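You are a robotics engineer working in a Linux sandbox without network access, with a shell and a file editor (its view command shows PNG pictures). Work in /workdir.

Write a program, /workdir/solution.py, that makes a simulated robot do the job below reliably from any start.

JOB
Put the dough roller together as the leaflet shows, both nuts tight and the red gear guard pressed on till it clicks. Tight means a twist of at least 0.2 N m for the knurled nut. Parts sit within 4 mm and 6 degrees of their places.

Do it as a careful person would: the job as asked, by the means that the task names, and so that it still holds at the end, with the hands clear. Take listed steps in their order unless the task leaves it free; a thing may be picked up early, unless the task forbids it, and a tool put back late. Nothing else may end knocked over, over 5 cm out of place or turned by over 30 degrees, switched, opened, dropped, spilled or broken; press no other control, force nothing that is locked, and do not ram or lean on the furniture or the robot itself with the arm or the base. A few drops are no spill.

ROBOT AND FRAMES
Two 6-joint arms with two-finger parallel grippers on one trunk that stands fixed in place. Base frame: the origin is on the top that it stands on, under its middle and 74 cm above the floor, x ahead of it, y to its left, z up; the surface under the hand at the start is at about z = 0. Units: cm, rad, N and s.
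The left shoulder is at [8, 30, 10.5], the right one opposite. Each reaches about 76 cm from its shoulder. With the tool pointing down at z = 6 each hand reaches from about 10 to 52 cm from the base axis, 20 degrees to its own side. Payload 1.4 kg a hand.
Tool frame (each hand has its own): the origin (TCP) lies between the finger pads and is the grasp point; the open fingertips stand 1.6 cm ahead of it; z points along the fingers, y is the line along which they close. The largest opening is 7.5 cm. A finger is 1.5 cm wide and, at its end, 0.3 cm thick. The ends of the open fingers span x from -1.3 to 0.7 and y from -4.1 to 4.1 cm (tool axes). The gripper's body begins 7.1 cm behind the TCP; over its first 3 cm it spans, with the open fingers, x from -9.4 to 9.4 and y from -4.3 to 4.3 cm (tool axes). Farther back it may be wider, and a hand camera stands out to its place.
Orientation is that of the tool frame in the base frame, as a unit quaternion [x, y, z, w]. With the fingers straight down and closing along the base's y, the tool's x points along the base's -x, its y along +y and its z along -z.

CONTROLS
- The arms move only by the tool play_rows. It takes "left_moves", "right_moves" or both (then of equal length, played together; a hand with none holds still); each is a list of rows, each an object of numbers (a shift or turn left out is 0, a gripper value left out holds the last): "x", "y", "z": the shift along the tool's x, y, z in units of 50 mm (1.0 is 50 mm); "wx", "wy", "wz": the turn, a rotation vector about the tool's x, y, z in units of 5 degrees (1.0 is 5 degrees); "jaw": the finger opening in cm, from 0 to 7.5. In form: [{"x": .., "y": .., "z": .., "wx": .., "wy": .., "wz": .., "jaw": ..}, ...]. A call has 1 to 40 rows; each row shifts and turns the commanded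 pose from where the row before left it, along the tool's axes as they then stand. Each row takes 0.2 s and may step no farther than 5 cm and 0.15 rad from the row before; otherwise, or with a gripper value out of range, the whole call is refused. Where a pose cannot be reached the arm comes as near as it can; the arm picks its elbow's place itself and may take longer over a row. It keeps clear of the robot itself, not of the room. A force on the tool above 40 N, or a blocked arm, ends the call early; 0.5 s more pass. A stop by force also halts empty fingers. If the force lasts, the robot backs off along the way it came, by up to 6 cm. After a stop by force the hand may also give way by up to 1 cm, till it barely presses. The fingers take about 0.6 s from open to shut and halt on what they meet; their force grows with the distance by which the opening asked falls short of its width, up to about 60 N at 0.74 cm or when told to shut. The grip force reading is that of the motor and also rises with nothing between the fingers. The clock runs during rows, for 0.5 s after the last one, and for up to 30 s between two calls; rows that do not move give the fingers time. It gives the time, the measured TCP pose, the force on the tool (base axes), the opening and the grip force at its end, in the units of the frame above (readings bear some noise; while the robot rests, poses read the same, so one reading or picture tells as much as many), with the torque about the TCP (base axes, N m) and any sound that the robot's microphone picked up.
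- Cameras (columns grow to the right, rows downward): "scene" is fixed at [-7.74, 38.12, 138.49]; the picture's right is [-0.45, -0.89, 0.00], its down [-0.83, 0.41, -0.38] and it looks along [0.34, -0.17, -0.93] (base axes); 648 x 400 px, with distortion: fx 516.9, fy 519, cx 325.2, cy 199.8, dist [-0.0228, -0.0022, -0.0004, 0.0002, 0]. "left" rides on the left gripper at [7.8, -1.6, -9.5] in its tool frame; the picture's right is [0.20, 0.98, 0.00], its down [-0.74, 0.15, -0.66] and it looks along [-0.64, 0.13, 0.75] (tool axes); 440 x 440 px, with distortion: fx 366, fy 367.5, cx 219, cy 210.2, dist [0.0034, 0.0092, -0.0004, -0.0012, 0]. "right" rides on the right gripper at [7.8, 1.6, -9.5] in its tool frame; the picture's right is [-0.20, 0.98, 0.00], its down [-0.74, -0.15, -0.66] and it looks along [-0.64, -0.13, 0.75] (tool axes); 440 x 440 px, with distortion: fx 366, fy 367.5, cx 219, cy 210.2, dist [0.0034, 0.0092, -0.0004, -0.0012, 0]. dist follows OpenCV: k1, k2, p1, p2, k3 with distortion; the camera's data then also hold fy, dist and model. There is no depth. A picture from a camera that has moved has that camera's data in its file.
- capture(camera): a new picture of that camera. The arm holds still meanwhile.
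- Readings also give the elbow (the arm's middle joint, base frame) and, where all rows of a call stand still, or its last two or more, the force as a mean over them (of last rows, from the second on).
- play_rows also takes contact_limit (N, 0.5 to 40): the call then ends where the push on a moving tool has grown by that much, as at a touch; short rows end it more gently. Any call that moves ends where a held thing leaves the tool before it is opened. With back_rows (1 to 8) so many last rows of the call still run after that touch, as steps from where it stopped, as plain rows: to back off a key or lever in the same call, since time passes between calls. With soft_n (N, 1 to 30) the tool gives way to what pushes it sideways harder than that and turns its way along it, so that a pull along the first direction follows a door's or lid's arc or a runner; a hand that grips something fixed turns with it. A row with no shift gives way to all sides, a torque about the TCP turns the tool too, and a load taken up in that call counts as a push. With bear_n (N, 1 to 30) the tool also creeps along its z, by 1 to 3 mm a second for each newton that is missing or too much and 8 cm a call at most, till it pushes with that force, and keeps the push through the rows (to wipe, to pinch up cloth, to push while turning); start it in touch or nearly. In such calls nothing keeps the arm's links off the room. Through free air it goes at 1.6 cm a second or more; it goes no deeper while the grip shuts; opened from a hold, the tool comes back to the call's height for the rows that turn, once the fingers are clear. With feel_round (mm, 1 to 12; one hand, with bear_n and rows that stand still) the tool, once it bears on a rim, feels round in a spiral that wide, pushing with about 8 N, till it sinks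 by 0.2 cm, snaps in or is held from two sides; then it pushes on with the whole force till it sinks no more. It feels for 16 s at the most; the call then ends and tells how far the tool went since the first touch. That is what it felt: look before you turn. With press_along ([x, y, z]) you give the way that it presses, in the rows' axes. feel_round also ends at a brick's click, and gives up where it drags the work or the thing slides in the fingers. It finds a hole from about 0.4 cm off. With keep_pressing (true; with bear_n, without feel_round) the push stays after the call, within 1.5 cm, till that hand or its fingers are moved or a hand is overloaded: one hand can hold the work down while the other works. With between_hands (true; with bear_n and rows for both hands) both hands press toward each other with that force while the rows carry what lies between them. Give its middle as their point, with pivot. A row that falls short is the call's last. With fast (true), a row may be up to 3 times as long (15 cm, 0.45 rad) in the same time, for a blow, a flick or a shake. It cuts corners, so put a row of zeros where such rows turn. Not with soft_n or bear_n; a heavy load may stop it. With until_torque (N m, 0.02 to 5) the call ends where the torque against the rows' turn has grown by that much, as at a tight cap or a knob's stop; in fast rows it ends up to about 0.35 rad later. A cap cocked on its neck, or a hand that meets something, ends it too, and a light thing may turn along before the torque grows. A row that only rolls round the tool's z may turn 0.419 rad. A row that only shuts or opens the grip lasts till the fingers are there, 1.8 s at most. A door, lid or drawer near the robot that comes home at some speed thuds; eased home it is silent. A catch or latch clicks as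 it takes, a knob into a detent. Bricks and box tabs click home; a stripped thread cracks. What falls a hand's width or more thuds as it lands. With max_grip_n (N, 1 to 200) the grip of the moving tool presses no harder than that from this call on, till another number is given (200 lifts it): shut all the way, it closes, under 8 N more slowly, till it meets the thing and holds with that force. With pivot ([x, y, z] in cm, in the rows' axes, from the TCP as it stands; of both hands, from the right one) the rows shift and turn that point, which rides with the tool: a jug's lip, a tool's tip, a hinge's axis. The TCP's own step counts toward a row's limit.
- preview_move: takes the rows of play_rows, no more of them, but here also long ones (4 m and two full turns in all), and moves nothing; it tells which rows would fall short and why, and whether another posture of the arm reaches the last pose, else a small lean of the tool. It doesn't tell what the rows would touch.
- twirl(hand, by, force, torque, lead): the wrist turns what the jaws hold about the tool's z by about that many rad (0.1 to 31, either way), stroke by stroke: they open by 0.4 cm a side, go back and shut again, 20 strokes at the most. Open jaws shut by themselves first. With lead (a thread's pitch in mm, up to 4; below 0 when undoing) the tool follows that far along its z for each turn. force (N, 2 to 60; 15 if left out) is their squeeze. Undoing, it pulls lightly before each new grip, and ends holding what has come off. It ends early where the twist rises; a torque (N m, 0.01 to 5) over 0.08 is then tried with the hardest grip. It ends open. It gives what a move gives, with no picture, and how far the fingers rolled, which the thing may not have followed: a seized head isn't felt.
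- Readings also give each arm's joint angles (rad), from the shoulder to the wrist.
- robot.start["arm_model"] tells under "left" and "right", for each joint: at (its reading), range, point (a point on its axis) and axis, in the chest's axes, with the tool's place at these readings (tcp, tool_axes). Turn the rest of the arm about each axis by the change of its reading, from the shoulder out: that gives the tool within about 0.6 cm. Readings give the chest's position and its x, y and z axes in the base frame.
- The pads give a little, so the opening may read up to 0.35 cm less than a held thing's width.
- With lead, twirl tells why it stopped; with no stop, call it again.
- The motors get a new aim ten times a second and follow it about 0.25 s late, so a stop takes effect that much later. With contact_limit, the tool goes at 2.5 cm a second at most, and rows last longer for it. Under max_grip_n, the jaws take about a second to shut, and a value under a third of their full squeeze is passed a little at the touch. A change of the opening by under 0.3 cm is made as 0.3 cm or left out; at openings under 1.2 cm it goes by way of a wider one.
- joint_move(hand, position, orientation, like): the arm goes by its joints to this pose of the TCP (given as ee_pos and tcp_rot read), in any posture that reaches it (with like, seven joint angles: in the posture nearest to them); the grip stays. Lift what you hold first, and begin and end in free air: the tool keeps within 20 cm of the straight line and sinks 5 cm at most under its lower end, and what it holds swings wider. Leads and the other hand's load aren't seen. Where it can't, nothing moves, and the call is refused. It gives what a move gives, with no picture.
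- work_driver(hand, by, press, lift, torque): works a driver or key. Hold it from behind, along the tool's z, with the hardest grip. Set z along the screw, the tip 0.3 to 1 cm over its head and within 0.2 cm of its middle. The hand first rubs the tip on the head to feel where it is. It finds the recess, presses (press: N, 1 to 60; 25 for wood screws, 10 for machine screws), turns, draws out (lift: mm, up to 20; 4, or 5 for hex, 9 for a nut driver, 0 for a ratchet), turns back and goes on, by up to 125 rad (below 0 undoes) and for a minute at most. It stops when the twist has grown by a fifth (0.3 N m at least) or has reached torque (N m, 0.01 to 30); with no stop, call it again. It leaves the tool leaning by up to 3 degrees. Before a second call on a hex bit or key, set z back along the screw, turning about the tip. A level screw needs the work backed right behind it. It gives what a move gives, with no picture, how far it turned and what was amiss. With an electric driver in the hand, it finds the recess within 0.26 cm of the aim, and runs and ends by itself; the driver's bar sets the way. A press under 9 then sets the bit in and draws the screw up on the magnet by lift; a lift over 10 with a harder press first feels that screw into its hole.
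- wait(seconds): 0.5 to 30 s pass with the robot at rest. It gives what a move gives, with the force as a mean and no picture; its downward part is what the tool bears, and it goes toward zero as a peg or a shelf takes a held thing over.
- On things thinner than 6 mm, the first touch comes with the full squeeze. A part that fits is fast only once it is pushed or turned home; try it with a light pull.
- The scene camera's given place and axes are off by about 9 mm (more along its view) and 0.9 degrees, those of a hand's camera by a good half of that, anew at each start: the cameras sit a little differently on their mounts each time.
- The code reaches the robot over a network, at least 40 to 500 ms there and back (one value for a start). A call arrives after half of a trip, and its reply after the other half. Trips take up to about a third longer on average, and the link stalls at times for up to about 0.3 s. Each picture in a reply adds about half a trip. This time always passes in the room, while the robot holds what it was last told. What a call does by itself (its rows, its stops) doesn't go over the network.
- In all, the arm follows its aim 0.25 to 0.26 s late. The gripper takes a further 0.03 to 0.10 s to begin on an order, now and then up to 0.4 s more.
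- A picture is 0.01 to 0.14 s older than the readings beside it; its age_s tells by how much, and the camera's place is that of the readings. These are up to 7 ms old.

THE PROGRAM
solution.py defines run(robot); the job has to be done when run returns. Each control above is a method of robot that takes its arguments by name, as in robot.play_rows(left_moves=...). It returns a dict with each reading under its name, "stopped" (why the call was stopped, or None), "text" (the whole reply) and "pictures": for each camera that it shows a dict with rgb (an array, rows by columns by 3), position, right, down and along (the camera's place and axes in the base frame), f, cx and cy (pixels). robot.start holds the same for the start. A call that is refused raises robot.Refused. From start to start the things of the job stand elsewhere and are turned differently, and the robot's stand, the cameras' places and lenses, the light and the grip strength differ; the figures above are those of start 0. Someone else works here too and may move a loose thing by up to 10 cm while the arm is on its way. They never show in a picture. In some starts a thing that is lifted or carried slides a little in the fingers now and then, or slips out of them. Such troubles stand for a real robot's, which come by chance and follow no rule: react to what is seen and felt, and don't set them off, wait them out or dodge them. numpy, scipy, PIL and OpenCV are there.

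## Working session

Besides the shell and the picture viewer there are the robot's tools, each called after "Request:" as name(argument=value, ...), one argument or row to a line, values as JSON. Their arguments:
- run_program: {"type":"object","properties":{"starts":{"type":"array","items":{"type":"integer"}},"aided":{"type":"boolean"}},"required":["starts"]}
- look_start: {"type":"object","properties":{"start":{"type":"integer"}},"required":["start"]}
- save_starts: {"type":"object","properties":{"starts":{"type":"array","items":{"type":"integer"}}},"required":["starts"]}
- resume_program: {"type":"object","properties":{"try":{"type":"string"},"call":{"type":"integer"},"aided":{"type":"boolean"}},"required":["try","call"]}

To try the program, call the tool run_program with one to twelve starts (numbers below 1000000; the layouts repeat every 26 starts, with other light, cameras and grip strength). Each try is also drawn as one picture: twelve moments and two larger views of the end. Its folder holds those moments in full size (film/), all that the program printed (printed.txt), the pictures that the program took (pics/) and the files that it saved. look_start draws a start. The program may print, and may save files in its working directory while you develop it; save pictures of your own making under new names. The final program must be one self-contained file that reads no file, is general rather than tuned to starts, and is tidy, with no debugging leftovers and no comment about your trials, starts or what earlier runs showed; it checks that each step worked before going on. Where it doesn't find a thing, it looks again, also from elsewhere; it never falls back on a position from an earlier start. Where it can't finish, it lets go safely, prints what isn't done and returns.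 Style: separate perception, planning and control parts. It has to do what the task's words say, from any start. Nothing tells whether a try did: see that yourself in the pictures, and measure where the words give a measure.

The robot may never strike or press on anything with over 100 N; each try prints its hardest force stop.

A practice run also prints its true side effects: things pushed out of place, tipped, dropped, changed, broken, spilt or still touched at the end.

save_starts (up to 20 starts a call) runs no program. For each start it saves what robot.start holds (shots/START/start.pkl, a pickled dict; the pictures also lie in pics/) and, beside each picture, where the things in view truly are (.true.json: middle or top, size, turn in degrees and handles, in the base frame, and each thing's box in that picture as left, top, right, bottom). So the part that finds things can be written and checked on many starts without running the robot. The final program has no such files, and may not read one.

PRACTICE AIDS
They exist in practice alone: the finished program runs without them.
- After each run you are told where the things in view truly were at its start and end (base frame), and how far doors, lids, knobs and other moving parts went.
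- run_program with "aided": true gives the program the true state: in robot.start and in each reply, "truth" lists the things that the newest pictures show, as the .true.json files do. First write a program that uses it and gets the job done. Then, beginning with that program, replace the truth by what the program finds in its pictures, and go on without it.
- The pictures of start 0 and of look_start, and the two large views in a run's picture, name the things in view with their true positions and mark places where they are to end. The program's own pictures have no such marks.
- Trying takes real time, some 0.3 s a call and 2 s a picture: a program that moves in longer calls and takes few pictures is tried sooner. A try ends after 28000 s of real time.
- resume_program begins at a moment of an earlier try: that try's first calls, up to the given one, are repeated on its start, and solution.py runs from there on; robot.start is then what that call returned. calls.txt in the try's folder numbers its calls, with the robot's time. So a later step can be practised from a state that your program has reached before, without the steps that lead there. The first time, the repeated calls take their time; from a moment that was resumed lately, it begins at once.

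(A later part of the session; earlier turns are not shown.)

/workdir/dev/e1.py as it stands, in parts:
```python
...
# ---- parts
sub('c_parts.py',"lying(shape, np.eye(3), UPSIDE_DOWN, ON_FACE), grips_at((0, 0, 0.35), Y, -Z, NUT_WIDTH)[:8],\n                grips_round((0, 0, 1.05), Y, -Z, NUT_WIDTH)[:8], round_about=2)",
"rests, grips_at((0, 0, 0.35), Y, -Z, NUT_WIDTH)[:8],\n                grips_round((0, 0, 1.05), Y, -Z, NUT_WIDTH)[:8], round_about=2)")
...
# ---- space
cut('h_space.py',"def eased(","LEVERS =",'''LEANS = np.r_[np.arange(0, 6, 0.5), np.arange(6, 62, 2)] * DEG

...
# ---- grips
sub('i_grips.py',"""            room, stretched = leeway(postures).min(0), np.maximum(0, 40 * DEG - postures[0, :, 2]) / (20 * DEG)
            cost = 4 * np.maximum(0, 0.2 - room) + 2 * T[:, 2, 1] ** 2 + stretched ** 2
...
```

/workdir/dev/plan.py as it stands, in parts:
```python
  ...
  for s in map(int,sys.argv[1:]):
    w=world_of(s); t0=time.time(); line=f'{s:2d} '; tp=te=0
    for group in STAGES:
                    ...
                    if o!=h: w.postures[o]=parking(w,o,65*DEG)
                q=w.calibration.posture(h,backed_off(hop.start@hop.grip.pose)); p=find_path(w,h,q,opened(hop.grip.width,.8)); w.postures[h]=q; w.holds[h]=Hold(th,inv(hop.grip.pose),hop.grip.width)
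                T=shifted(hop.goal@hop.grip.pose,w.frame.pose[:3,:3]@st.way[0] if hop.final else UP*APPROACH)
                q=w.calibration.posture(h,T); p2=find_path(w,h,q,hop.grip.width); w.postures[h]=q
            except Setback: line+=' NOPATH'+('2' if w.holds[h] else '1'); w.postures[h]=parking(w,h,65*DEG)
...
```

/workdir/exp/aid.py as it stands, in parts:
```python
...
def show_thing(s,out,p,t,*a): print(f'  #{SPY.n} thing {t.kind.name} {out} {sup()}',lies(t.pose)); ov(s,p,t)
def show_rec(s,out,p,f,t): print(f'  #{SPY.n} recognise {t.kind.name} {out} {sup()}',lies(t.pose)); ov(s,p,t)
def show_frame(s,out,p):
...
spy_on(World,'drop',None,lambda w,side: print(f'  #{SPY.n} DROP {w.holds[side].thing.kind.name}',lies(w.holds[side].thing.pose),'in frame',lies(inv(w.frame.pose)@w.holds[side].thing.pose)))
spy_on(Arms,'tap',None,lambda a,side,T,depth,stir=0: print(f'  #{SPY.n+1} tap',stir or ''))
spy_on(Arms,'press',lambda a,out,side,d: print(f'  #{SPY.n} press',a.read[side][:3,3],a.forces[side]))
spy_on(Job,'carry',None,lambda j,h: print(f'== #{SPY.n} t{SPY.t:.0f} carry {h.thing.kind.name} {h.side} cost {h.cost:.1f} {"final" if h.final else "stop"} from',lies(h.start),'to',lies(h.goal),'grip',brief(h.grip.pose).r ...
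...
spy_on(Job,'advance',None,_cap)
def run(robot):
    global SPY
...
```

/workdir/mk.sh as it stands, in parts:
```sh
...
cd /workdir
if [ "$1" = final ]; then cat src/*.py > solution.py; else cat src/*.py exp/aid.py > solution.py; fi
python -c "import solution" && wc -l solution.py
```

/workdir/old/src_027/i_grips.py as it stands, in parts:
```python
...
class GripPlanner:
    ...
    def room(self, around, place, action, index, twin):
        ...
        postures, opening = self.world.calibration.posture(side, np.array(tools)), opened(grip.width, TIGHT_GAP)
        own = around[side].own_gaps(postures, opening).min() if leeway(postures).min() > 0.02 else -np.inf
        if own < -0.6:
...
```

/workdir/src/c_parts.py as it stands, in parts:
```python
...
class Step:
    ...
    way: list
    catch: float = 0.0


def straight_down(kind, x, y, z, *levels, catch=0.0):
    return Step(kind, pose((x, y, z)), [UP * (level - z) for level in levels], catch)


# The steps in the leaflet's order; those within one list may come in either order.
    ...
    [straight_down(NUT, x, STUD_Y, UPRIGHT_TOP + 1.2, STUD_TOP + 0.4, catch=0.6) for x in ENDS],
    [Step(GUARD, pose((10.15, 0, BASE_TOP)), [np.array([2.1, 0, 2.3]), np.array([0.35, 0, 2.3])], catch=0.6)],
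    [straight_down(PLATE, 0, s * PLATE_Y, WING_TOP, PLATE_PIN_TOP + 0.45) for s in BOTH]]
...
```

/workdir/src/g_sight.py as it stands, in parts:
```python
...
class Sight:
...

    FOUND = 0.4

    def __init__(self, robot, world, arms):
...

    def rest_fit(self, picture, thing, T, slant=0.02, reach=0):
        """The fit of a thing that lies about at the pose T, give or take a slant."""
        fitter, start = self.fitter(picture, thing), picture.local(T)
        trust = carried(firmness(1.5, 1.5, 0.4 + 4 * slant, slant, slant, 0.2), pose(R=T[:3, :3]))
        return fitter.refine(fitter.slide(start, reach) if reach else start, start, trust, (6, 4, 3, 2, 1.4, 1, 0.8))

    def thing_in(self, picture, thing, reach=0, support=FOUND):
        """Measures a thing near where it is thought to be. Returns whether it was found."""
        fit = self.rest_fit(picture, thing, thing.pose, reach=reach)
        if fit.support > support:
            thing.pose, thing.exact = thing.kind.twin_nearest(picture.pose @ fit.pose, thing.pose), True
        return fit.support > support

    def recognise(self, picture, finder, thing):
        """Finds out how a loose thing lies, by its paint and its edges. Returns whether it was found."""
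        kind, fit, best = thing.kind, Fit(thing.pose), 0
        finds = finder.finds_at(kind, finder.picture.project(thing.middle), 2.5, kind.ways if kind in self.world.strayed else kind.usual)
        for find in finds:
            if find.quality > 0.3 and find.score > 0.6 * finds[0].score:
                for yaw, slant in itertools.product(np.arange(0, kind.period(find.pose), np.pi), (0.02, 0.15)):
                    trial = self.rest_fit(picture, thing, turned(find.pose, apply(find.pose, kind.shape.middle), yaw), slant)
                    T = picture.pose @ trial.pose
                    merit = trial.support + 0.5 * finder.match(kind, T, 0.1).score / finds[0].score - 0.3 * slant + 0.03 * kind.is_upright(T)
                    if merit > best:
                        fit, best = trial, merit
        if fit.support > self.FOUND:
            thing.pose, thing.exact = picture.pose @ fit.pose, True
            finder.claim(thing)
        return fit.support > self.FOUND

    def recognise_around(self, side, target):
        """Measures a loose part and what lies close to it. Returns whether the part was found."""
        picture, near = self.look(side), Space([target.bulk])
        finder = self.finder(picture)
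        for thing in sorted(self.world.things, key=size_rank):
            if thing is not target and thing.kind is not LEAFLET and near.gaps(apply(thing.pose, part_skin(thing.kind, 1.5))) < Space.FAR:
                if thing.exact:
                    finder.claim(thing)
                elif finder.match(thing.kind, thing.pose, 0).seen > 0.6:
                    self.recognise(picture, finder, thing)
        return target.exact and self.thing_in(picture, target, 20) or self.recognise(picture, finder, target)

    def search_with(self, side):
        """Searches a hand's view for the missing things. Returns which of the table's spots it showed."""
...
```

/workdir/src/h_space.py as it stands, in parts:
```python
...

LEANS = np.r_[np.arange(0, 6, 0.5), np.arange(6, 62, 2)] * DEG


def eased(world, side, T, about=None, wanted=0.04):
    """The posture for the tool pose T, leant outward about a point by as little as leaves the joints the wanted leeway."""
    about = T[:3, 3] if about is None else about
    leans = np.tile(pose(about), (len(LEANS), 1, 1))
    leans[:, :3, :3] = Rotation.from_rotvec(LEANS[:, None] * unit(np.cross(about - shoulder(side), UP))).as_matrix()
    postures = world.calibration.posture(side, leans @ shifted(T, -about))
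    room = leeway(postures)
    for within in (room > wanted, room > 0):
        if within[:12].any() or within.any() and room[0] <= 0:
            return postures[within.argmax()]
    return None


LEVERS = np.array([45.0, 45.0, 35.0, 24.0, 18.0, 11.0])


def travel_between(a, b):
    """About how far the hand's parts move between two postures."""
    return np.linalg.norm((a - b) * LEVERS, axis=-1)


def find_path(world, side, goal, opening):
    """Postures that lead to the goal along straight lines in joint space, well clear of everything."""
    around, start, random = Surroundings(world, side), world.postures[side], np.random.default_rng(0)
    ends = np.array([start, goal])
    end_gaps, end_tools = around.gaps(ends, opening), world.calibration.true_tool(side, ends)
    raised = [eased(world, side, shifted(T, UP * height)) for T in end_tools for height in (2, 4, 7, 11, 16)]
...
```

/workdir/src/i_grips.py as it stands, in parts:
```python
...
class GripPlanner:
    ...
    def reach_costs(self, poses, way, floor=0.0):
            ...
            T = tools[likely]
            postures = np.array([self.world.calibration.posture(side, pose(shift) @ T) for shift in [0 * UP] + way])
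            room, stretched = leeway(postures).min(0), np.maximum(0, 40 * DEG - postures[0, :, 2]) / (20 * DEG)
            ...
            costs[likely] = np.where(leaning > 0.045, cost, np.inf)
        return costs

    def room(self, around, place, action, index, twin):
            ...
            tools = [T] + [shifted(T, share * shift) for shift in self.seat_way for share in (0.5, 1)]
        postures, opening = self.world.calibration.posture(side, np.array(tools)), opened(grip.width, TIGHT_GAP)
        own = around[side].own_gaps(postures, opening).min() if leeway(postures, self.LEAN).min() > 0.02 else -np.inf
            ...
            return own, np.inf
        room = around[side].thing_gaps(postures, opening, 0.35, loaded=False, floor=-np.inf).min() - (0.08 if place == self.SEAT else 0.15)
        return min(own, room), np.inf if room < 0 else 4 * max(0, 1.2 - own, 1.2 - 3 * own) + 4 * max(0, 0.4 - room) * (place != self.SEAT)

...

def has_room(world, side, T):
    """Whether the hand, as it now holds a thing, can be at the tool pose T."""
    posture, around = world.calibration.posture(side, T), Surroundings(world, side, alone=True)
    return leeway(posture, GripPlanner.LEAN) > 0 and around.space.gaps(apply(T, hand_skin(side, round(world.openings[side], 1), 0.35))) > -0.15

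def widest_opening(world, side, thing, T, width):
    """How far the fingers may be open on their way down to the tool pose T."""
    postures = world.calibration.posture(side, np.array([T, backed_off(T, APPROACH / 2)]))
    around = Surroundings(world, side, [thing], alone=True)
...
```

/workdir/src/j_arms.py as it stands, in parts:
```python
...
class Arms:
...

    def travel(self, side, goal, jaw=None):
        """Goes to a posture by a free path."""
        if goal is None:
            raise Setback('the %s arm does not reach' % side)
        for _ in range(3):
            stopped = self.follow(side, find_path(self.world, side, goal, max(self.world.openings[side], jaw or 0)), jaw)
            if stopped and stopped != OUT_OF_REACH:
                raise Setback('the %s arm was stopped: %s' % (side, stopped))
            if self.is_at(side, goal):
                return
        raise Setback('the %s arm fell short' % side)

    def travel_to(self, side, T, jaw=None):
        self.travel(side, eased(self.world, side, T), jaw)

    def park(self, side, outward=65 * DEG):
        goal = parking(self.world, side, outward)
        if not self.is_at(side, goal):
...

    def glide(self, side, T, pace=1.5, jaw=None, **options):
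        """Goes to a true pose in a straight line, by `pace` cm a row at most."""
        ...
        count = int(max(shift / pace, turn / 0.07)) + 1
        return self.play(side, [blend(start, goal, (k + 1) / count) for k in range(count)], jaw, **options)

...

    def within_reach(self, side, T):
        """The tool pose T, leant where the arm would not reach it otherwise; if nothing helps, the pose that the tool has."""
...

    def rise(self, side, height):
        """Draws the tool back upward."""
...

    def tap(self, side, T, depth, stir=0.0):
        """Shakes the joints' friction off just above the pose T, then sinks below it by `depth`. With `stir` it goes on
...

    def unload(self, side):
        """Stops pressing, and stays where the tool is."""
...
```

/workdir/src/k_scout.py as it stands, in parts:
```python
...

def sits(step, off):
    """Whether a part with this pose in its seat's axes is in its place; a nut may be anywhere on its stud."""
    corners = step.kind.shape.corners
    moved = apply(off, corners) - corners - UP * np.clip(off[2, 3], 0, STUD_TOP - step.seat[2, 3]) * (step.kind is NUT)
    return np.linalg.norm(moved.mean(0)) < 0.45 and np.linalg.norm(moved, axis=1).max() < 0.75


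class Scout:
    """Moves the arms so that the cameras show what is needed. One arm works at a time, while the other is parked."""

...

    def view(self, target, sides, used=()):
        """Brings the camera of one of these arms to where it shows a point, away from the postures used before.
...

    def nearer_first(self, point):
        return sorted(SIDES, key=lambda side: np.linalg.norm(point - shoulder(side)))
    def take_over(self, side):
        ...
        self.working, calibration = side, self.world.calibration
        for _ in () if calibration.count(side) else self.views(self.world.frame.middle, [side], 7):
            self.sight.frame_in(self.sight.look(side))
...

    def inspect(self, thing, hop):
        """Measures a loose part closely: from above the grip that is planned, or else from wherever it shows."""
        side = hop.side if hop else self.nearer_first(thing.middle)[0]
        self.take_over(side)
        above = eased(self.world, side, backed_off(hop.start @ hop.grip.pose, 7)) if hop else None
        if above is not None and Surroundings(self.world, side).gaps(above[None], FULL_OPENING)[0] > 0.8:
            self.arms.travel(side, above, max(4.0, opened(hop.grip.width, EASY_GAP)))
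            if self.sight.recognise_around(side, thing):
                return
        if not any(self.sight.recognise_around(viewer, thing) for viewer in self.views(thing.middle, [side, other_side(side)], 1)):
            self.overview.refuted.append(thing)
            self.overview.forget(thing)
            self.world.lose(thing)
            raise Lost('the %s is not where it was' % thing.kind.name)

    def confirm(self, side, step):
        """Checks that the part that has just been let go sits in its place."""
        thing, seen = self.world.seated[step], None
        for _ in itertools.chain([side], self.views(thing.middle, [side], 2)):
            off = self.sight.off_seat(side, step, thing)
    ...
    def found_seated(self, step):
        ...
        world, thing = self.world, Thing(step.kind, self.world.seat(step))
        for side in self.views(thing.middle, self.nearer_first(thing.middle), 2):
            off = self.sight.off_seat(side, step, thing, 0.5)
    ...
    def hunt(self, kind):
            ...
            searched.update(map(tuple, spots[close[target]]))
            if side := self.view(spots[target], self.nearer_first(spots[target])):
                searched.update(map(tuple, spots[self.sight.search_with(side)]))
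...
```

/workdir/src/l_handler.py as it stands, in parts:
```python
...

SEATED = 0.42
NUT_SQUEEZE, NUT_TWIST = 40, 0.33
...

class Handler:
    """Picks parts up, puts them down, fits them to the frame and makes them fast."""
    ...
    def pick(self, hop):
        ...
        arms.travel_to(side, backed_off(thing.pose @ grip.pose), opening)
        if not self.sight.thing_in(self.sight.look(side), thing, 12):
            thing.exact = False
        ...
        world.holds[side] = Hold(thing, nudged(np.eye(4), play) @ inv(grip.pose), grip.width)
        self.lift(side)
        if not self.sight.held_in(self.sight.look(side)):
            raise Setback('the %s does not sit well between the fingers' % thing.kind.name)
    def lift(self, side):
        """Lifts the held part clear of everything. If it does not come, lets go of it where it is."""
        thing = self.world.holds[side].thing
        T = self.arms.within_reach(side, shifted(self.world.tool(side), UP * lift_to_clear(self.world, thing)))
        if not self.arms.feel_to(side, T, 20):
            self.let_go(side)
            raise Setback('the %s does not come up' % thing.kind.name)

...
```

```bash
cd /workdir/dev; cp ../old/src_027/b_kinematics.py ../old/src_027/i_grips.py ../src/; cat > e2.py <<'E'
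from ed import *
cut('h_space.py',"LEANS = ","LEVERS =",'''LEANS = np.r_[np.arange(0, 6, 0.5), np.arange(6, 62, 2)] * DEG
LEAST_LEEWAY, SLIGHT_LEAN = 0.02, 3.5 * DEG


def leant(side, poses, about, angles):
    """Tool poses leant outward, away from the arm's shoulder, about a point each."""
    leans = Rotation.from_rotvec(unit(np.cross(about - shoulder(side), UP)) * np.reshape(angles, (-1, 1))).as_matrix()
    result = np.tile(np.eye(4), (len(leans), 1, 1))
    result[:, :3, :3], result[:, :3, 3] = leans @ poses[..., :3, :3], about + (leans @ (poses[..., :3, 3] - about)[..., None])[..., 0]
    return result


def eased(world, side, T, about=None):
    """The posture for the tool pose T, leant about a point by as little as lets the arm reach it; or None."""
    postures = world.calibration.posture(side, leant(side, T, T[:3, 3] if about is None else about, LEANS))
    within = np.flatnonzero(leeway(postures) > LEAST_LEEWAY)
    return postures[within[0]] if len(within) else None


def postures_near(world, side, poses, lean=SLIGHT_LEAN):
    """The postures for tool poses; where the arm does not quite reach one, for that pose with a slight lean."""
    postures = world.calibration.posture(side, poses)
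    short = leeway(postures) <= LEAST_LEEWAY
    if short.any():
        postures[short] = world.calibration.posture(side, leant(side, poses[short], poses[short, :3, 3], lean))
    return postures


''')
cut('i_grips.py',"            postures = np.array([self.world.calibration.posture(side, pose(shift)","        return costs\n",
"""            postures = np.array([postures_near(self.world, side, T, SLIGHT_LEAN / 2)]
                                + [postures_near(self.world, side, pose(shift) @ T) for shift in way])
            room, stretched = leeway(postures).min(0), np.maximum(0, 40 * DEG - postures[0, :, 2]) / (20 * DEG)
            cost = np.interp(room, (0.02, 0.07, 0.2), (2.5, 0.6, 0)) + 2 * T[:, 2, 1] ** 2 + stretched ** 2
            costs[likely] = np.where(room > LEAST_LEEWAY, cost + (np.maximum(0, np.abs(out[likely] - 30) - 10) / 20) ** 2, np.inf)
""")
sub('i_grips.py',"postures, opening = self.world.calibration.posture(side, np.array(tools)), opened(grip.width, TIGHT_GAP)","postures, opening = postures_near(self.world, side, np.array(tools)), opened(grip.width, TIGHT_GAP)")
sub('i_grips.py',"if leeway(postures).min() > 0.02 else -np.inf","if leeway(postures).min() > 0 else -np.inf")
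sub('i_grips.py',"""        room = around[side].thing_gaps(postures, opening, 0.35, loaded=False, floor=-np.inf).min() - (0.08 if place == self.SEAT else 0.15)
""","""        room = around[side].thing_gaps(postures, opening, 0.35, loaded=False, floor=-np.inf).min() - (0.08 if place == self.SEAT else 0.15)
""")
sub('i_grips.py',"    posture, around = world.calibration.posture(side, T), Surroundings(world, side, alone=True)\n    return leeway(posture) > 0 and around.space.gaps(apply(T, hand_skin(side, round(world.openings[side], 1), 0.35))) > -0.15",
"    gap = Surroundings(world, side, without, alone=True).space.gaps(apply(T, hand_skin(side, round(world.openings[side], 1), 0.35)))\n    return gap > -0.15 and leeway(postures_near(world, side, T[None], 2 * SLIGHT_LEAN))[0] > 0")
sub('i_grips.py','def has_room(world, side, T):\n    """Whether the hand, as it now holds a thing, can be at the tool pose T."""','def has_room(world, side, T, without=()):\n    """Whether the hand, as far open as it now is, can be at the tool pose T."""')
sub('i_grips.py',"    postures = world.calibration.posture(side, np.array([T, backed_off(T, APPROACH / 2)]))","    postures = postures_near(world, side, np.array([T, backed_off(T, APPROACH / 2)]))")
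E
python e2.py; python t1.py 2>&1 | cut -c1-120 | grep -v "^     "; sed -i 's/q=w.calibration.posture(h,backed_off(hop.start@hop.grip.pose));/q=eased(w,h,backed_off(hop.start@hop.grip.pose));/; s/q=w.calibration.posture(h,T); p2/q=eased(w,h,T); p2/' plan.py; sed -i "s/    w=world_of(s); t0=time.time(); line=/    w=world_of(s); [e.__setitem__(3,float(os.environ.get('J4',0))*DEG) for e in w.calibration.errors.values()]; t0=time.time(); line=/" plan.py; (J4=-4 python plan.py $(seq 0 2 25) > /tmp/p_a.txt 2>&1; J4=3 python plan.py $(seq 0 2 25) > /tmp/p_c.txt 2>&1) & (J4=-4 python plan.py $(seq 1 2 25) > /tmp/p_b.txt 2>&1;  J4=3 python plan.py $(seq 1 2 25) > /tmp/p_d.txt 2>&1) & sleep 1
```

```text
tall bearing [27.9 22.6 -0.  64.1  0.7] []
  take [-7.1  0.   6.9] 82 ok 66
  seat [-7.1  0.   6.9] 30 ok 8
(np.float64(4.671572499693159), 'left')
cap [ 53.1   1.1  -0.  165.    0. ] [('plate', array([43.1,  5.7]))]
  take [ 7.1   0.   11.19] 10 ok 10
  seat [ 7.1   0.   11.19] 38 ok 34
(np.float64(8.927880759521393), 'right')
```

```bash
cd /workdir/dev; cat > e3.py <<'E'
from ed import *
sub('c_parts.py',"[np.array([2.1, 0, 2.3]), np.array([0.35, 0, 2.3])]","[np.array([2.0, 0, 2.3]), np.array([0.35, 0, 2.3])]")
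sub('c_parts.py',"""    catch: float = 0.0

""","""    catch: float = 0.0

    @property
    def legs(self):
        return list(zip(self.way, self.way[1:] + [np.r_[self.way[-1][:2], self.catch]]))

""")
# ---- sight
cut('g_sight.py',"    def rest_fit(","    def search_with(",'''    def rest_fit(self, picture, thing, T, slant=0.02, reach=0):
        """The fit, in the base frame, of a thing that lies about at the pose T, give or take a slant. The smaller the
        thing shows, the less its size says about its distance, and the more its expected height counts."""
        fitter, start, shape = self.fitter(picture, thing), picture.local(T), thing.kind.shape
        trust = carried(firmness(1.5, 1.5, 0.4 + 4 * slant, slant, slant, 0.2), pose(R=T[:3, :3]))
        fit = fitter.refine(fitter.slide(start, reach) if reach else start, start, trust, (6, 4, 3, 2, 1.4, 1, 0.8))
        ray = picture.pose[:3, :3] @ apply(fit.pose, shape.middle)
        excess = picture.pose[2, 3] + ray[2] - apply(T, shape.middle)[2]
        doubt = (0.4 * (ray @ ray) / (picture.focal[0] * shape.radius) / (0.25 + slant * shape.radius)) ** 2
        fit.pose = shifted(picture.pose @ fit.pose, -ray * excess / min(ray[2], -5) * doubt / (1 + doubt))
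        return fit

    def thing_in(self, picture, thing, reaches=(0,), support=FOUND):
        """Measures a thing within so many pixels of where it is thought to be. Returns whether it was found."""
        fit = max((self.rest_fit(picture, thing, thing.pose, reach=reach) for reach in reaches), key=lambda fit: fit.support)
        if fit.support > support:
            thing.pose, thing.exact = thing.kind.twin_nearest(fit.pose, thing.pose), True
        return fit.support > support

    def is_gone(self, side, thing):
        """Measures a thing that the hand is about to grip. Returns whether the camera shows that it is not there."""
        picture = self.look(side)
        in_view = len(self.fitter(picture, thing).in_view(picture.local(thing.pose))) > 70
        return in_view and not self.thing_in(picture, thing, (0, 14, 40), self.SURE)

    def recognise(self, picture, finder, thing):
        """How a loose thing lies, by its paint and its edges; None if it is not to be seen."""
        kind, found, best = thing.kind, None, 0
        finds = finder.finds_at(kind, finder.picture.project(thing.middle), 2.5, kind.ways if kind in self.world.strayed else kind.usual)
        starts = [turned(find.pose, apply(find.pose, kind.shape.middle), yaw) for find in finds
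                  if find.quality > 0.3 and find.score > 0.6 * finds[0].score for yaw in np.arange(0, kind.period(find.pose), np.pi)]
        for start, slant in itertools.product(starts + [thing.pose], (0.02, 0.15)):
            fit = self.rest_fit(picture, thing, start, slant, 14 * (start is thing.pose))
            paint = finder.match(kind, fit.pose, 0.1)
            merit = fit.support + 0.5 * paint.score / max(finds[0].score, 1) - 0.3 * slant + 0.03 * kind.is_upright(fit.pose)
            if merit > best and fit.support > (self.FOUND if paint.quality > 0.5 else self.SURE):
                found, best = fit.pose, merit
        return found

    def recognise_around(self, side, target):
        """Measures what lies close to a loose part, and returns how the part itself lies, if it is to be seen."""
        picture, near = self.look(side), Space([target.bulk])
        finder = self.finder(picture)
        for thing in sorted(self.world.things, key=size_rank):
            if thing is not target and thing.kind is not LEAFLET and near.gaps(apply(thing.pose, part_skin(thing.kind, 1.5))) < Space.FAR:
                if not thing.exact and finder.match(thing.kind, thing.pose, 0).seen > 0.75:
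                    T = self.recognise(picture, finder, thing)
                    if T is not None and thing.kind.lie_alike(T, thing.pose):
                        thing.pose, thing.exact = T, True
                if thing.exact:
                    finder.claim(thing)
        return self.recognise(picture, finder, target)

''')
sub('g_sight.py',"    FOUND = 0.4\n","    FOUND, SURE = 0.4, 0.48\n")
# ---- arms
cut('j_arms.py',"    def travel(self","    def travel_to(",'''    def travel(self, side, goal, jaw=None):
        """Goes to a posture by a free path. The jaws move on the way if there is room at its start, or else at its end."""
        if goal is None:
            raise Setback('the %s arm does not reach' % side)
        world = self.world
        early = jaw if jaw and Surroundings(world, side).gaps(world.postures[side][None], FULL_OPENING)[0] > 1.5 else None
        for _ in range(3):
            stopped = self.follow(side, find_path(world, side, goal, early or world.openings[side]), early)
            if stopped and stopped != OUT_OF_REACH:
                raise Setback('the %s arm was stopped: %s' % (side, stopped))
            if self.is_at(side, goal):
                if jaw and abs(world.openings[side] - jaw) > 0.3:
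                    self.set_jaw(side, jaw)
                return
        raise Setback('the %s arm fell short' % side)

''')
sub('j_arms.py',"    def glide(self, side, T, pace=1.5, jaw=None, **options):","    def glide(self, side, T, pace=1.5, **options):")
sub('j_arms.py',"for k in range(count)], jaw, **options)","for k in range(count)], **options)")
cut('j_arms.py',"    def within_reach(","    def rise(",'''    def within_reach(self, side, T, about=None):
        """The tool pose T, leant where the arm would not reach it otherwise; if nothing helps, the pose that the tool has."""
        goal = eased(self.world, side, T, about)
        return self.world.tool(side) if goal is None else self.world.calibration.true_tool(side, goal)

''')
cut('j_arms.py',"    def tap(","    def unload(",'''    def tap(self, side, T, way, depth, stir=0.0):
        """Shakes the joints' friction off just short of the pose T, then goes `depth` beyond it along a way. With `stir`
        it goes on in a spiral that wide, so that a part that has landed beside its hole finds it."""
        fading, share = np.linspace(0.9, 0, 10), np.linspace(0, 1, 21 if stir else 1)[1:]
        shifts = [(0, 0, -0.3)] * 2 + [(0.55 * f * np.cos(14 * f), 0.55 * f * np.sin(14 * f), -0.3) for f in fading]
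        shifts += [(0, 0, z) for z in np.linspace(-0.3, depth, 8)[1:]]
        shifts += [(stir * min(1, 2 * s, 6 - 6 * s) * np.cos(18 * s), stir * min(1, 2 * s, 6 - 6 * s) * np.sin(18 * s), depth) for s in share]
        across, start = unit(np.cross(way, Y + Z)), self.reading_for(side, T)
        axes = np.array([across, np.cross(across, way), way])
        return self.play(side, [shifted(start, shift @ axes) for shift in np.array(shifts)], pressing=True)

    def press_to_click(self, side, most):
        """Presses down harder and harder, up to a force, and keeps the tool from drifting aside. Returns whether it clicked."""
        start, self.sounds = self.read[side], ''
        for _ in range(10):
            drift = ((self.read[side] - start)[:3, 3] * [1, 1, 0]).clip(-0.3, 0.3)
            stopped = self.play(side, [shifted(self.asked.get(side, self.read[side]), -0.6 * UP - 0.6 * drift)], pressing=True)
            if 'snap' in self.sounds or 'click' in self.sounds:
                return True
            if stopped or self.forces[side][2] > most:
                break
        return False

''')
# ---- scout
cut('k_scout.py',"def sits(","class Scout",'''def sits(step, off):
    """Whether a part with this pose in its seat's axes is in its place. A nut may be anywhere on its stud, and for
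    the guard its click is the finer proof."""
    corners, scale = step.kind.shape.corners, 2.5 if step.kind is GUARD else 1
    moved = apply(off, corners) - corners - UP * np.clip(off[2, 3], 0, STUD_TOP - step.seat[2, 3]) * (step.kind is NUT)
    return np.linalg.norm(moved.mean(0)) < 0.45 * scale and np.linalg.norm(moved, axis=1).max() < 0.75 * scale


''')
cut('k_scout.py',"    def view(self","    def nearer_first(",'''    def view(self, points, sides, used=(), near=None):
        """Brings the camera of one of these arms to where it shows some points, away from the postures used before.
        Returns that arm's side, or None."""
        world, least = self.world, max(19, 1.3 * np.linalg.norm(np.ptp(points, axis=0)))
        options = [(side, least + np.array(more)) for side in sides for more in ((0, 10), (10, 25))] + [(side, (45, 75)) for side in sides]
        for side, ranges in options:
            close_to = near if near is not None and side == sides[0] else world.postures[side]
            posture = viewpoint(world, side, self.sight.mounts[side], points, ranges, used, close_to)
            if posture is not None:
                self.arms.park(other_side(side))
                self.working = side
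                self.arms.travel(side, posture, FULL_OPENING)
                return side
        return None

    def views(self, points, sides, count, near=None):
        """Goes to one view of some points after the other, and yields the side of the arm that has it."""
        used = []
        while len(used) < count and (side := self.view(points, sides, used, near)):
            used.append(self.world.postures[side])
            yield side

''')
sub('k_scout.py',"self.views(self.world.frame.middle, [side], 7)","self.views(self.world.frame.middle[None], [side], 7)")
cut('k_scout.py',"    def inspect(","    def confirm(",'''    def inspect(self, thing, hop):
        """Measures a loose part closely, from near the grip that is planned, until a view bears out what was thought before."""
        side, seen = hop.side if hop else self.nearer_first(thing.middle)[0], []
        self.take_over(side)
        near = eased(self.world, side, backed_off(hop.start @ hop.grip.pose, 7)) if hop else None
        for count, viewer in enumerate(self.views(thing.extent, [side, other_side(side)], 3, near)):
            T = self.sight.recognise_around(viewer, thing)
            if T is not None:
                seen.append(thing.pose)
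                thing.pose, thing.exact = T, True
            if T is not None and any(thing.kind.lie_alike(T, earlier) for earlier in seen) or count and not seen:
                break
        if not seen:
            self.overview.refuted.append(thing)
            self.overview.forget(thing)
            self.world.lose(thing)
            raise Lost('the %s is not where it was' % thing.kind.name)

''')
sub('k_scout.py',"self.views(thing.middle, [side], 2)","self.views(thing.extent, [side], 2)")
sub('k_scout.py',"self.views(thing.middle, self.nearer_first(thing.middle), 2)","self.views(thing.extent, self.nearer_first(thing.middle), 2)")
sub('k_scout.py',"self.view(spots[target], self.nearer_first","self.view(spots[target][None], self.nearer_first")
# ---- handler
cut('l_handler.py',"SEATED = 0.42","class Handler",'''SEATED, ASTRAY = 0.42, 0.7
NUT_SQUEEZE, NUT_TWIST = 40, 0.33
CLIP_FORCE = 24


''')
cut('l_handler.py',"        if not self.sight.thing_in(self.sight.look(side), thing, 12):","        self.lift(side)\n        if not self.sight.held_in",'''        if self.sight.is_gone(side, thing) or not has_room(world, side, thing.pose @ grip.pose, [thing]):
            raise Setback('the %s is not where the hand expects it' % thing.kind.name)
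        T, thing.exact = thing.pose @ grip.pose, False
        arms.settle(side, arms.within_reach(side, backed_off(T, APPROACH - 0.3)))
        if arms.settle(side, arms.within_reach(side, T), 12) > 0.6:
            raise Setback('the fingers do not get round the %s' % thing.kind.name)
        if not arms.shut_on(side, grip.width):
            arms.set_jaw(side, opening)
            raise Setback('the fingers missed the %s' % thing.kind.name)
        self.sight.overview.forget(thing)
        play = step_to(world.tool(side), T) * [1, 0, 1, 0, 1, 0]
        world.holds[side], thing.exact = Hold(thing, nudged(np.eye(4), play) @ inv(grip.pose), grip.width), True
''')
cut('l_handler.py',"    def let_go(","    def put_down(",'''    def let_go(self, side):
        """Opens the fingers and draws them up clear of the part."""
        self.arms.unload(side)
        hold, self.world.holds[side] = self.world.holds[side], None
        hold.thing.exact = False
        self.sight.overview.forget(hold.thing)
        self.arms.set_jaw(side, opened(hold.width, TIGHT_GAP))
        tips = apply(self.world.tool(side), fingers(3.0).corners)[:, 2].min()
        self.arms.rise(side, np.clip(hold.thing.extent[:, 2].max() - tips + 1, 2.2, 8))

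''')
sub('l_handler.py',"""        self.arms.glide(side, shifted(place @ inv(hold.pose), UP * 0.8))
""","""        self.arms.glide(side, self.arms.within_reach(side, shifted(place @ inv(hold.pose), UP * 0.8)))
""")
sub('l_handler.py',"""        self.arms.feel_to(side, self.arms.within_reach(side, shifted(self.world.tool(side), -UP * depth)), 6, 0.25)
        self.let_go(side)
""","""        thing = self.world.holds[side].thing
        self.arms.feel_to(side, self.arms.within_reach(side, shifted(self.world.tool(side), -UP * depth)), 6, 0.25)
        self.world.strayed[thing.kind] = thing.middle
        self.let_go(side)
""")
cut('l_handler.py',"    def misplacement(","    def start_thread(",'''    def misplacement(self, side, place):
        """Looks at the held part and the frame. Returns how the part is off a place in the frame's axes, as a shift
        and an angle, and the tool's pose that puts it there."""
        picture, hold = self.sight.look(side), self.world.holds[side]
        self.sight.held_in(picture)
        frame = self.sight.frame_in(picture)
        T = self.arms.within_reach(side, frame @ place @ inv(hold.pose), (frame @ place)[:3, 3])
        return (inv(frame) @ hold.thing.pose - place)[:3, 3], distance(self.world.tool(side), T)[1], T

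    def line_up(self, side, place):
        """Brings the held part to a free place in the frame's axes. Returns the tool's pose for that."""
        for _ in range(4):
            shift, angle, T = self.misplacement(side, place)
            if np.linalg.norm(shift[:2]) < 0.3 and abs(shift[2]) < 0.5 and angle < 1.2 * DEG:
                break
            self.arms.glide(side, T)
        return T

    def insert(self, side, start, place, overshoot):
        """Moves the held part from a free place in the frame's axes into a narrow one. Friction leaves the hand off its aim
        by the same amount whenever it comes the same way, so the miss of one try is made good in the next."""
        world, arms, hold, aim = self.world, self.arms, self.world.holds[side], None
        lead = (start - place)[:3, 3]
        back, way = unit(lead), -world.frame.pose[:3, :3] @ unit(lead)
        for attempt in range(14):
            if aim is None:
                aim, length, held = self.line_up(side, start), np.linalg.norm(lead), hold.pose
            if not has_room(world, side, world.frame.pose @ place @ inv(hold.pose)):
                raise Setback('the %s has shifted too far in the fingers' % hold.thing.kind.name)
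            stir = 0.6 * (attempt % 3 == 2)
            arms.tap(side, aim, way, 1.15, stir)
            shift, angle, T = self.misplacement(side, place)
            if SEATED < shift @ back < length - 0.65 and np.linalg.norm(np.cross(shift, back)) < ASTRAY:
                arms.feel_to(side, shifted(T, way * overshoot), 8, 0.4)
                shift, angle, T = self.misplacement(side, place)
            left, (slid, swung) = shift @ back, distance(held, hold.pose)
            if np.linalg.norm(np.cross(shift, back)) > ASTRAY or left >= SEATED and (slid > 0.5 or swung > 3 * DEG):
                arms.feel_to(side, arms.within_reach(side, shifted(world.tool(side), way * (left - np.linalg.norm(lead)))), 15)
                aim = None
            elif left < SEATED:
                return
            elif left < length - 0.65:
                length = left + 0.4
                aim = arms.within_reach(side, shifted(T, -way * length))
            elif not stir:
                here, there = hold.thing.pose, shifted(T @ hold.pose, -way * left)
                aim = shifted(turned(aim, here[:3, 3], yaw_of(there @ inv(here))), (there - here)[:3, 3])
        raise Setback('the %s does not go in' % hold.thing.kind.name)

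    def clip_on(self, side, seat):
        """Sets the held part right over its clip and presses it down until it clicks."""
        hold, above = self.world.holds[side], shifted(seat, 0.35 * UP)
        aim = shifted(self.misplacement(side, above)[2], 0.35 * UP)
        for attempt in range(15):
            self.arms.tap(side, aim, -UP, 0.35)
            shift, angle, T = self.misplacement(side, above)
            if shift[2] > 0.8 or np.abs(shift[:2]).max() > ASTRAY:
                break
            aim = self.arms.within_reach(side, T @ inv(self.world.tool(side)) @ aim, hold.thing.pose[:3, 3])
            ready = np.abs(shift[:2]).max() < 0.13 and angle < 1.5 * DEG
            if (ready or attempt % 3 == 2) and self.arms.press_to_click(side, CLIP_FORCE + attempt // 2):
                return
        raise Setback('the %s does not click' % hold.thing.kind.name)

    def fit(self, hop):
        """Brings the held part along its way to its seat, and lets go of it there."""
        world, side, step, hold = self.world, hop.side, hop.step, self.world.holds[hop.side]
        seat = step.kind.twin_nearest(step.seat, inv(world.frame.pose) @ hop.goal)
        entries = [world.frame.pose @ shifted(seat, step.way[0] + UP * extra) @ inv(hold.pose) for extra in (1.2, 0.7, 0.2)]
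        self.arms.travel_to(side, next((T for T in entries if self.arms.reaches(side, T)), entries[-1]))
        passed = []
        try:
            for start, end in step.legs:
                passed.append(shifted(seat, start))
                self.insert(side, passed[-1], shifted(seat, end), 0.5 * (start is step.way[-1] and step.kind is not GUARD))
            if step.kind is NUT:
                self.start_thread(side, step)
            elif step.kind is GUARD:
                self.clip_on(side, seat)
        except Setback:
            for place in passed[::-1] if world.holds[side] else ():
                self.arms.feel_to(side, self.arms.within_reach(side, world.frame.pose @ place @ inv(hold.pose)), 15)
            raise
        world.set_in(step, hop.thing)
        self.let_go(side)

''')
# ---- job
sub('m_job.py',"""        steps = self.steps_due()
        self.scout.take_stock()
""","""        steps = self.steps_due()
        if any(self.world.holds.values()):
            self.free_hands()
        self.scout.take_stock()
""")
sub('m_job.py',"""            except Setback as setback:
                print('Setback:', setback)
""","""            except Exception as trouble:
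                print('Setback:', trouble)
""")
# ---- spy
A='exp/aid.py'
sub(A,"def show_rec(s,out,p,f,t): print(f'  #{SPY.n} recognise {t.kind.name} {out} {sup()}',lies(t.pose)); ov(s,p,t)",
"def show_rec(s,out,p,f,t): print(f'  #{SPY.n} recognise {t.kind.name} {out is not None} {sup()}',lies(t.pose if out is None else out),'' if out is None or t.kind.lie_alike(out,t.pose) else 'UNLIKE'); overlay(p,[(s.fitter(p,t),p.local(t.pose if out is None else out))])")
sub(A,"lambda a,side,T,depth,stir=0:","lambda a,side,T,way,depth,stir=0:")
sub(A,"spy_on(Arms,'press',lambda a,out,side,d: print(f'  #{SPY.n} press',a.read[side][:3,3],a.forces[side]))",
"spy_on(Arms,'press_to_click',lambda a,out,side,d: print(f'  #{SPY.n} press {out}',a.read[side][:3,3]-P0[0],a.forces[side]),lambda a,side,d: P0.__setitem__(0,a.read[side][:3,3]))\nP0=[0]")
sub(A,"def run(robot):","""def traced(name):
    old=getattr(Job,name)
    def new(s,*a):
        try: return old(s,*a)
        except Setback: raise
        except Exception: print(traceback.format_exc()); builtins.print('BUG'); raise
    setattr(Job,name,new)
traced('advance'); traced('free_hands')
def run(robot):""")
E
python e3.py; cd ..; ./mk.sh; cat /tmp/p_?.txt
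```

```text
2711 solution.py
 0  L0.4 R3.3 L0.3 | L0.5 | L1.1 R2.2 | L0.5 | L0.6 L1.3 | L0.5s30 L0.5s32 | L3.4 | L0.4 R5.3 L0.0 |  25s paths 14s ahead 5s
 2  L2.1 R8.5 L0.4 | L0.4 | L0.4 R1.1 | L0.2 | R0.8 L3.2 | L0.4s42 L0.7s26 | L4.9 | L0.4 R0.5 |  26s paths 20s ahead 2s
 4  L0.4 L1.1 | L3.5 L0.4 | L0.7 L1.9 | L3.9 L0.2 | L0.6 R5.2 L1.5 | L3.1s41 none | L4.5 L3.4 L3.4 L3.4 L3.4 L3.4 L3.4 L3.4 FAIL guard seat | L3.3 L2.8 L2.8 L2.8 L2.8 L2.8 L2.8 L2.8 FAIL plate seat |  45s paths 16s ahead 3s
 1  R3.2 L0.2 L5.8 | L0.5 | L0.4 L1.0 | L0.6 | L0.7 L1.5 | L0.5s42 L0.7s26 | L1.2 | L1.1 L7.0 |  46s paths 34s ahead 4s
 3  L0.4 R12.3 L0.2 | L1.2 | L0.2 R3.9 L0.4 | L0.9 | L0.4 L0.7 | L0.4s42 L2.3s32 | L5.6 L1.2 | L0.2 L1.6 |  35s paths 26s ahead 3s
 5  L1.3 L2.8 | L0.8 | R4.9 L1.8 R7.7 L2.8 | L1.0 | L1.2 L6.0 L3.1 | L2.6s18 L4.7s12 | L3.8 | R4.0 L1.0 FAIL plate seat |  19s paths 7s ahead 1s
```

```bash
cd /workdir/dev; python - <<'E'
from ed import *
sub('l_handler.py',"""        if self.sight.is_gone(side, thing) or not has_room(world, side, thing.pose @ grip.pose, [thing]):
            raise Setback('the %s is not where the hand expects it' % thing.kind.name)
        T, thing.exact = thing.pose @ grip.pose, False
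""","""        gone = self.sight.is_gone(side, thing)
        T, thing.exact = thing.pose @ grip.pose, False
        if gone or not has_room(world, side, T, [thing]):
            raise Setback('the %s is not where the hand expects it' % thing.kind.name)
""")
E
cat > t3.py <<'E'
from plan import *
def built(s,upto,j4=0):
    w=world_of(s)
    for e in w.calibration.errors.values(): e[3]=j4*DEG
    for g in STAGES:
        if g[0].kind is upto: break
        for st in g:
            th=(w.loose(st.kind) or [None])[0]
            if th is None: th=Thing(st.kind,np.eye(4)); w.things.append(th)
            w.seated[st]=th
    w.refresh(); return w
def detail(W,kind,st,side,top=8,place=1):
    th=W.loose(kind)[st if place==0 else 0]; st=W.open_steps(kind)[0 if place==0 else st]; P=GripPlanner(W,th,st); A=P.later[side]; rows=[]
    print(kind.name,side,'at',P.places[place,1][:3,3],'yaw %.0f'%np.degrees(yaw_of(P.places[place,1])),'r %.1f'%np.linalg.norm((P.places[place,1][:3,3]-shoulder(side))[:2]),'bearing %.0f'%np.degrees(np.arctan2(*(P.places[place,1][:3,3]-shoulder(side))[1::-1])))
    for i,(s,g) in enumerate(P.grips):
        if s!=side: continue
        for t,tw in enumerate(P.twins):
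            T=P.places[place,1]@tw@g.pose
            if T[2,2]>0.1: continue
            tools=[T]+[shifted(T,sh*x) for x in (P.seat_way if place else [APPROACH*UP]) for sh in (.5,1)]
            q=postures_near(W,side,np.array(tools)); lw=leeway(q); o=opened(g.width,TIGHT_GAP)
            if lw.min()<-0.4: continue
            k=lw.argmin(); j=np.minimum(q[k]-JOINT_RANGE[:,0],JOINT_RANGE[:,1]-q[k]).argmin()
            low=apply(T,hand_outline(side))[:,2].min()
            rows.append((lw.min(),j,A.own_gaps(q,o).min(),A.thing_gaps(q,o,.35,loaded=False,floor=-np.inf).min(),low,T[:3,2].round(2),T[:3,0].round(2),(tw@g.pose)[:3,3].round(1),g.width))
    rows.sort(key=lambda r:-min(r[0]*10,r[2],r[3]*3,r[4]))
    for r in rows[:top]: print('  lee %.2f j%d own %.2f thing %.2f low %.1f'%r[:5],*r[5:])
if __name__=='__main__':
  for s in (5,23):
    w=built(s,PLATE,-4); print(s,w.frame.pose[:3,3],np.degrees(yaw_of(w.frame.pose)))
    for st in (0,1):
        for side in SIDES: detail(w,PLATE,st,side,4)
E
python t3.py
```

```text
5 [56.444 15.751  0.   ] 92.0
plate left at [63.05  15.981  7.39 ] yaw 92 r 58.7 bearing -14
  lee 0.10 j2 own 15.98 thing -0.03 low 10.9 [ 0.59  0.02 -0.81] [-0.81 -0.03 -0.59] [ 5.6 -1.1  2.4] 0.4
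  lee 0.10 j2 own 15.98 thing -0.03 low 10.9 [ 0.59  0.02 -0.81] [-0.81 -0.03 -0.59] [ 5.6 -1.1  2.4] 0.4
  lee 0.51 j2 own 18.47 thing -0.34 low 10.0 [ 0.64  0.02 -0.77] [-0.77 -0.03 -0.64] [ 5.6 -1.   2.3] 0.4
  lee 0.51 j2 own 18.47 thing -0.34 low 10.0 [ 0.64  0.02 -0.77] [-0.77 -0.03 -0.64] [ 5.6 -1.   2.3] 0.4
plate right at [63.05  15.981  7.39 ] yaw 92 r 73.3 bearing 39
plate left at [49.838 15.52   7.39 ] yaw 92 r 46.2 bearing -18
  lee 0.44 j3 own 16.60 thing 0.67 low 12.6 [ 0.34  0.01 -0.94] [-0.94 -0.03 -0.34] [5.6 2.4 2.4] 0.4
  lee 0.30 j3 own 17.34 thing 0.67 low 12.6 [ 0.34  0.01 -0.94] [-0.94 -0.03 -0.34] [-5.6  2.4  2.4] 0.4
  lee 0.30 j3 own 17.34 thing 0.67 low 12.6 [ 0.34  0.01 -0.94] [-0.94 -0.03 -0.34] [-5.6  2.4  2.4] 0.4
  lee 0.44 j3 own 16.60 thing 0.67 low 12.6 [ 0.34  0.01 -0.94] [-0.94 -0.03 -0.34] [5.6 2.4 2.4] 0.4
plate right at [49.838 15.52   7.39 ] yaw 92 r 63.2 bearing 46
  lee 0.20 j2 own 18.47 thing 0.66 low 10.0 [ 0.64  0.02 -0.77] [-0.77 -0.03 -0.64] [-5.6  3.   2.3] 0.4
  lee 0.20 j2 own 18.47 thing 0.66 low 10.0 [ 0.64  0.02 -0.77] [-0.77 -0.03 -0.64] [-5.6  3.   2.3] 0.4
  lee 0.11 j2 own 18.47 thing 0.58 low 10.0 [ 0.64  0.02 -0.77] [-0.77 -0.03 -0.64] [-5.6  2.   2.3] 0.4
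  lee 0.11 j2 own 18.47 thing 0.58 low 10.0 [ 0.64  0.02 -0.77] [-0.77 -0.03 -0.64] [-5.6  2.   2.3] 0.4
23 [ 53.439 -20.327   0.   ] 101.0
plate left at [ 59.927 -19.066   7.39 ] yaw 101 r 72.9 bearing -42
plate right at [ 59.927 -19.066   7.39 ] yaw 101 r 55.0 bearing 11
  lee 0.22 j2 own 14.71 thing 0.37 low 11.8 [ 0.52  0.1  -0.85] [-0.83 -0.16 -0.53] [-5.6 -1.2  2.4] 0.4
  lee 0.22 j2 own 14.71 thing 0.37 low 11.8 [ 0.52  0.1  -0.85] [-0.83 -0.16 -0.53] [-5.6 -1.2  2.4] 0.4
  lee 0.56 j2 own 18.47 thing -0.03 low 10.9 [ 0.58  0.11 -0.81] [-0.79 -0.15 -0.59] [-5.6 -1.1  2.4] 0.4
  lee 0.56 j2 own 18.47 thing -0.03 low 10.9 [ 0.58  0.11 -0.81] [-0.79 -0.15 -0.59] [-5.6 -1.1  2.4] 0.4
plate left at [ 46.95  -21.588   7.39 ] yaw 101 r 65.9 bearing -52
plate right at [ 46.95  -21.588   7.39 ] yaw 101 r 41.8 bearing 12
  lee 0.22 j3 own 12.87 thing 0.67 low 12.8 [ 0.17  0.03 -0.98] [-0.97 -0.19 -0.17] [5.6 2.2 2.4] 0.4
  lee 0.22 j3 own 12.87 thing 0.67 low 12.8 [ 0.17  0.03 -0.98] [-0.97 -0.19 -0.17] [5.6 2.2 2.4] 0.4
  lee 0.22 j3 own 12.06 thing 0.67 low 12.8 [ 0.17  0.03 -0.98] [-0.97 -0.19 -0.17] [-5.6  2.2  2.4] 0.4
  lee 0.22 j3 own 12.06 thing 0.67 low 12.8 [ 0.17  0.03 -0.98] [-0.97 -0.19 -0.17] [-5.6  2.2  2.4] 0.4
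```

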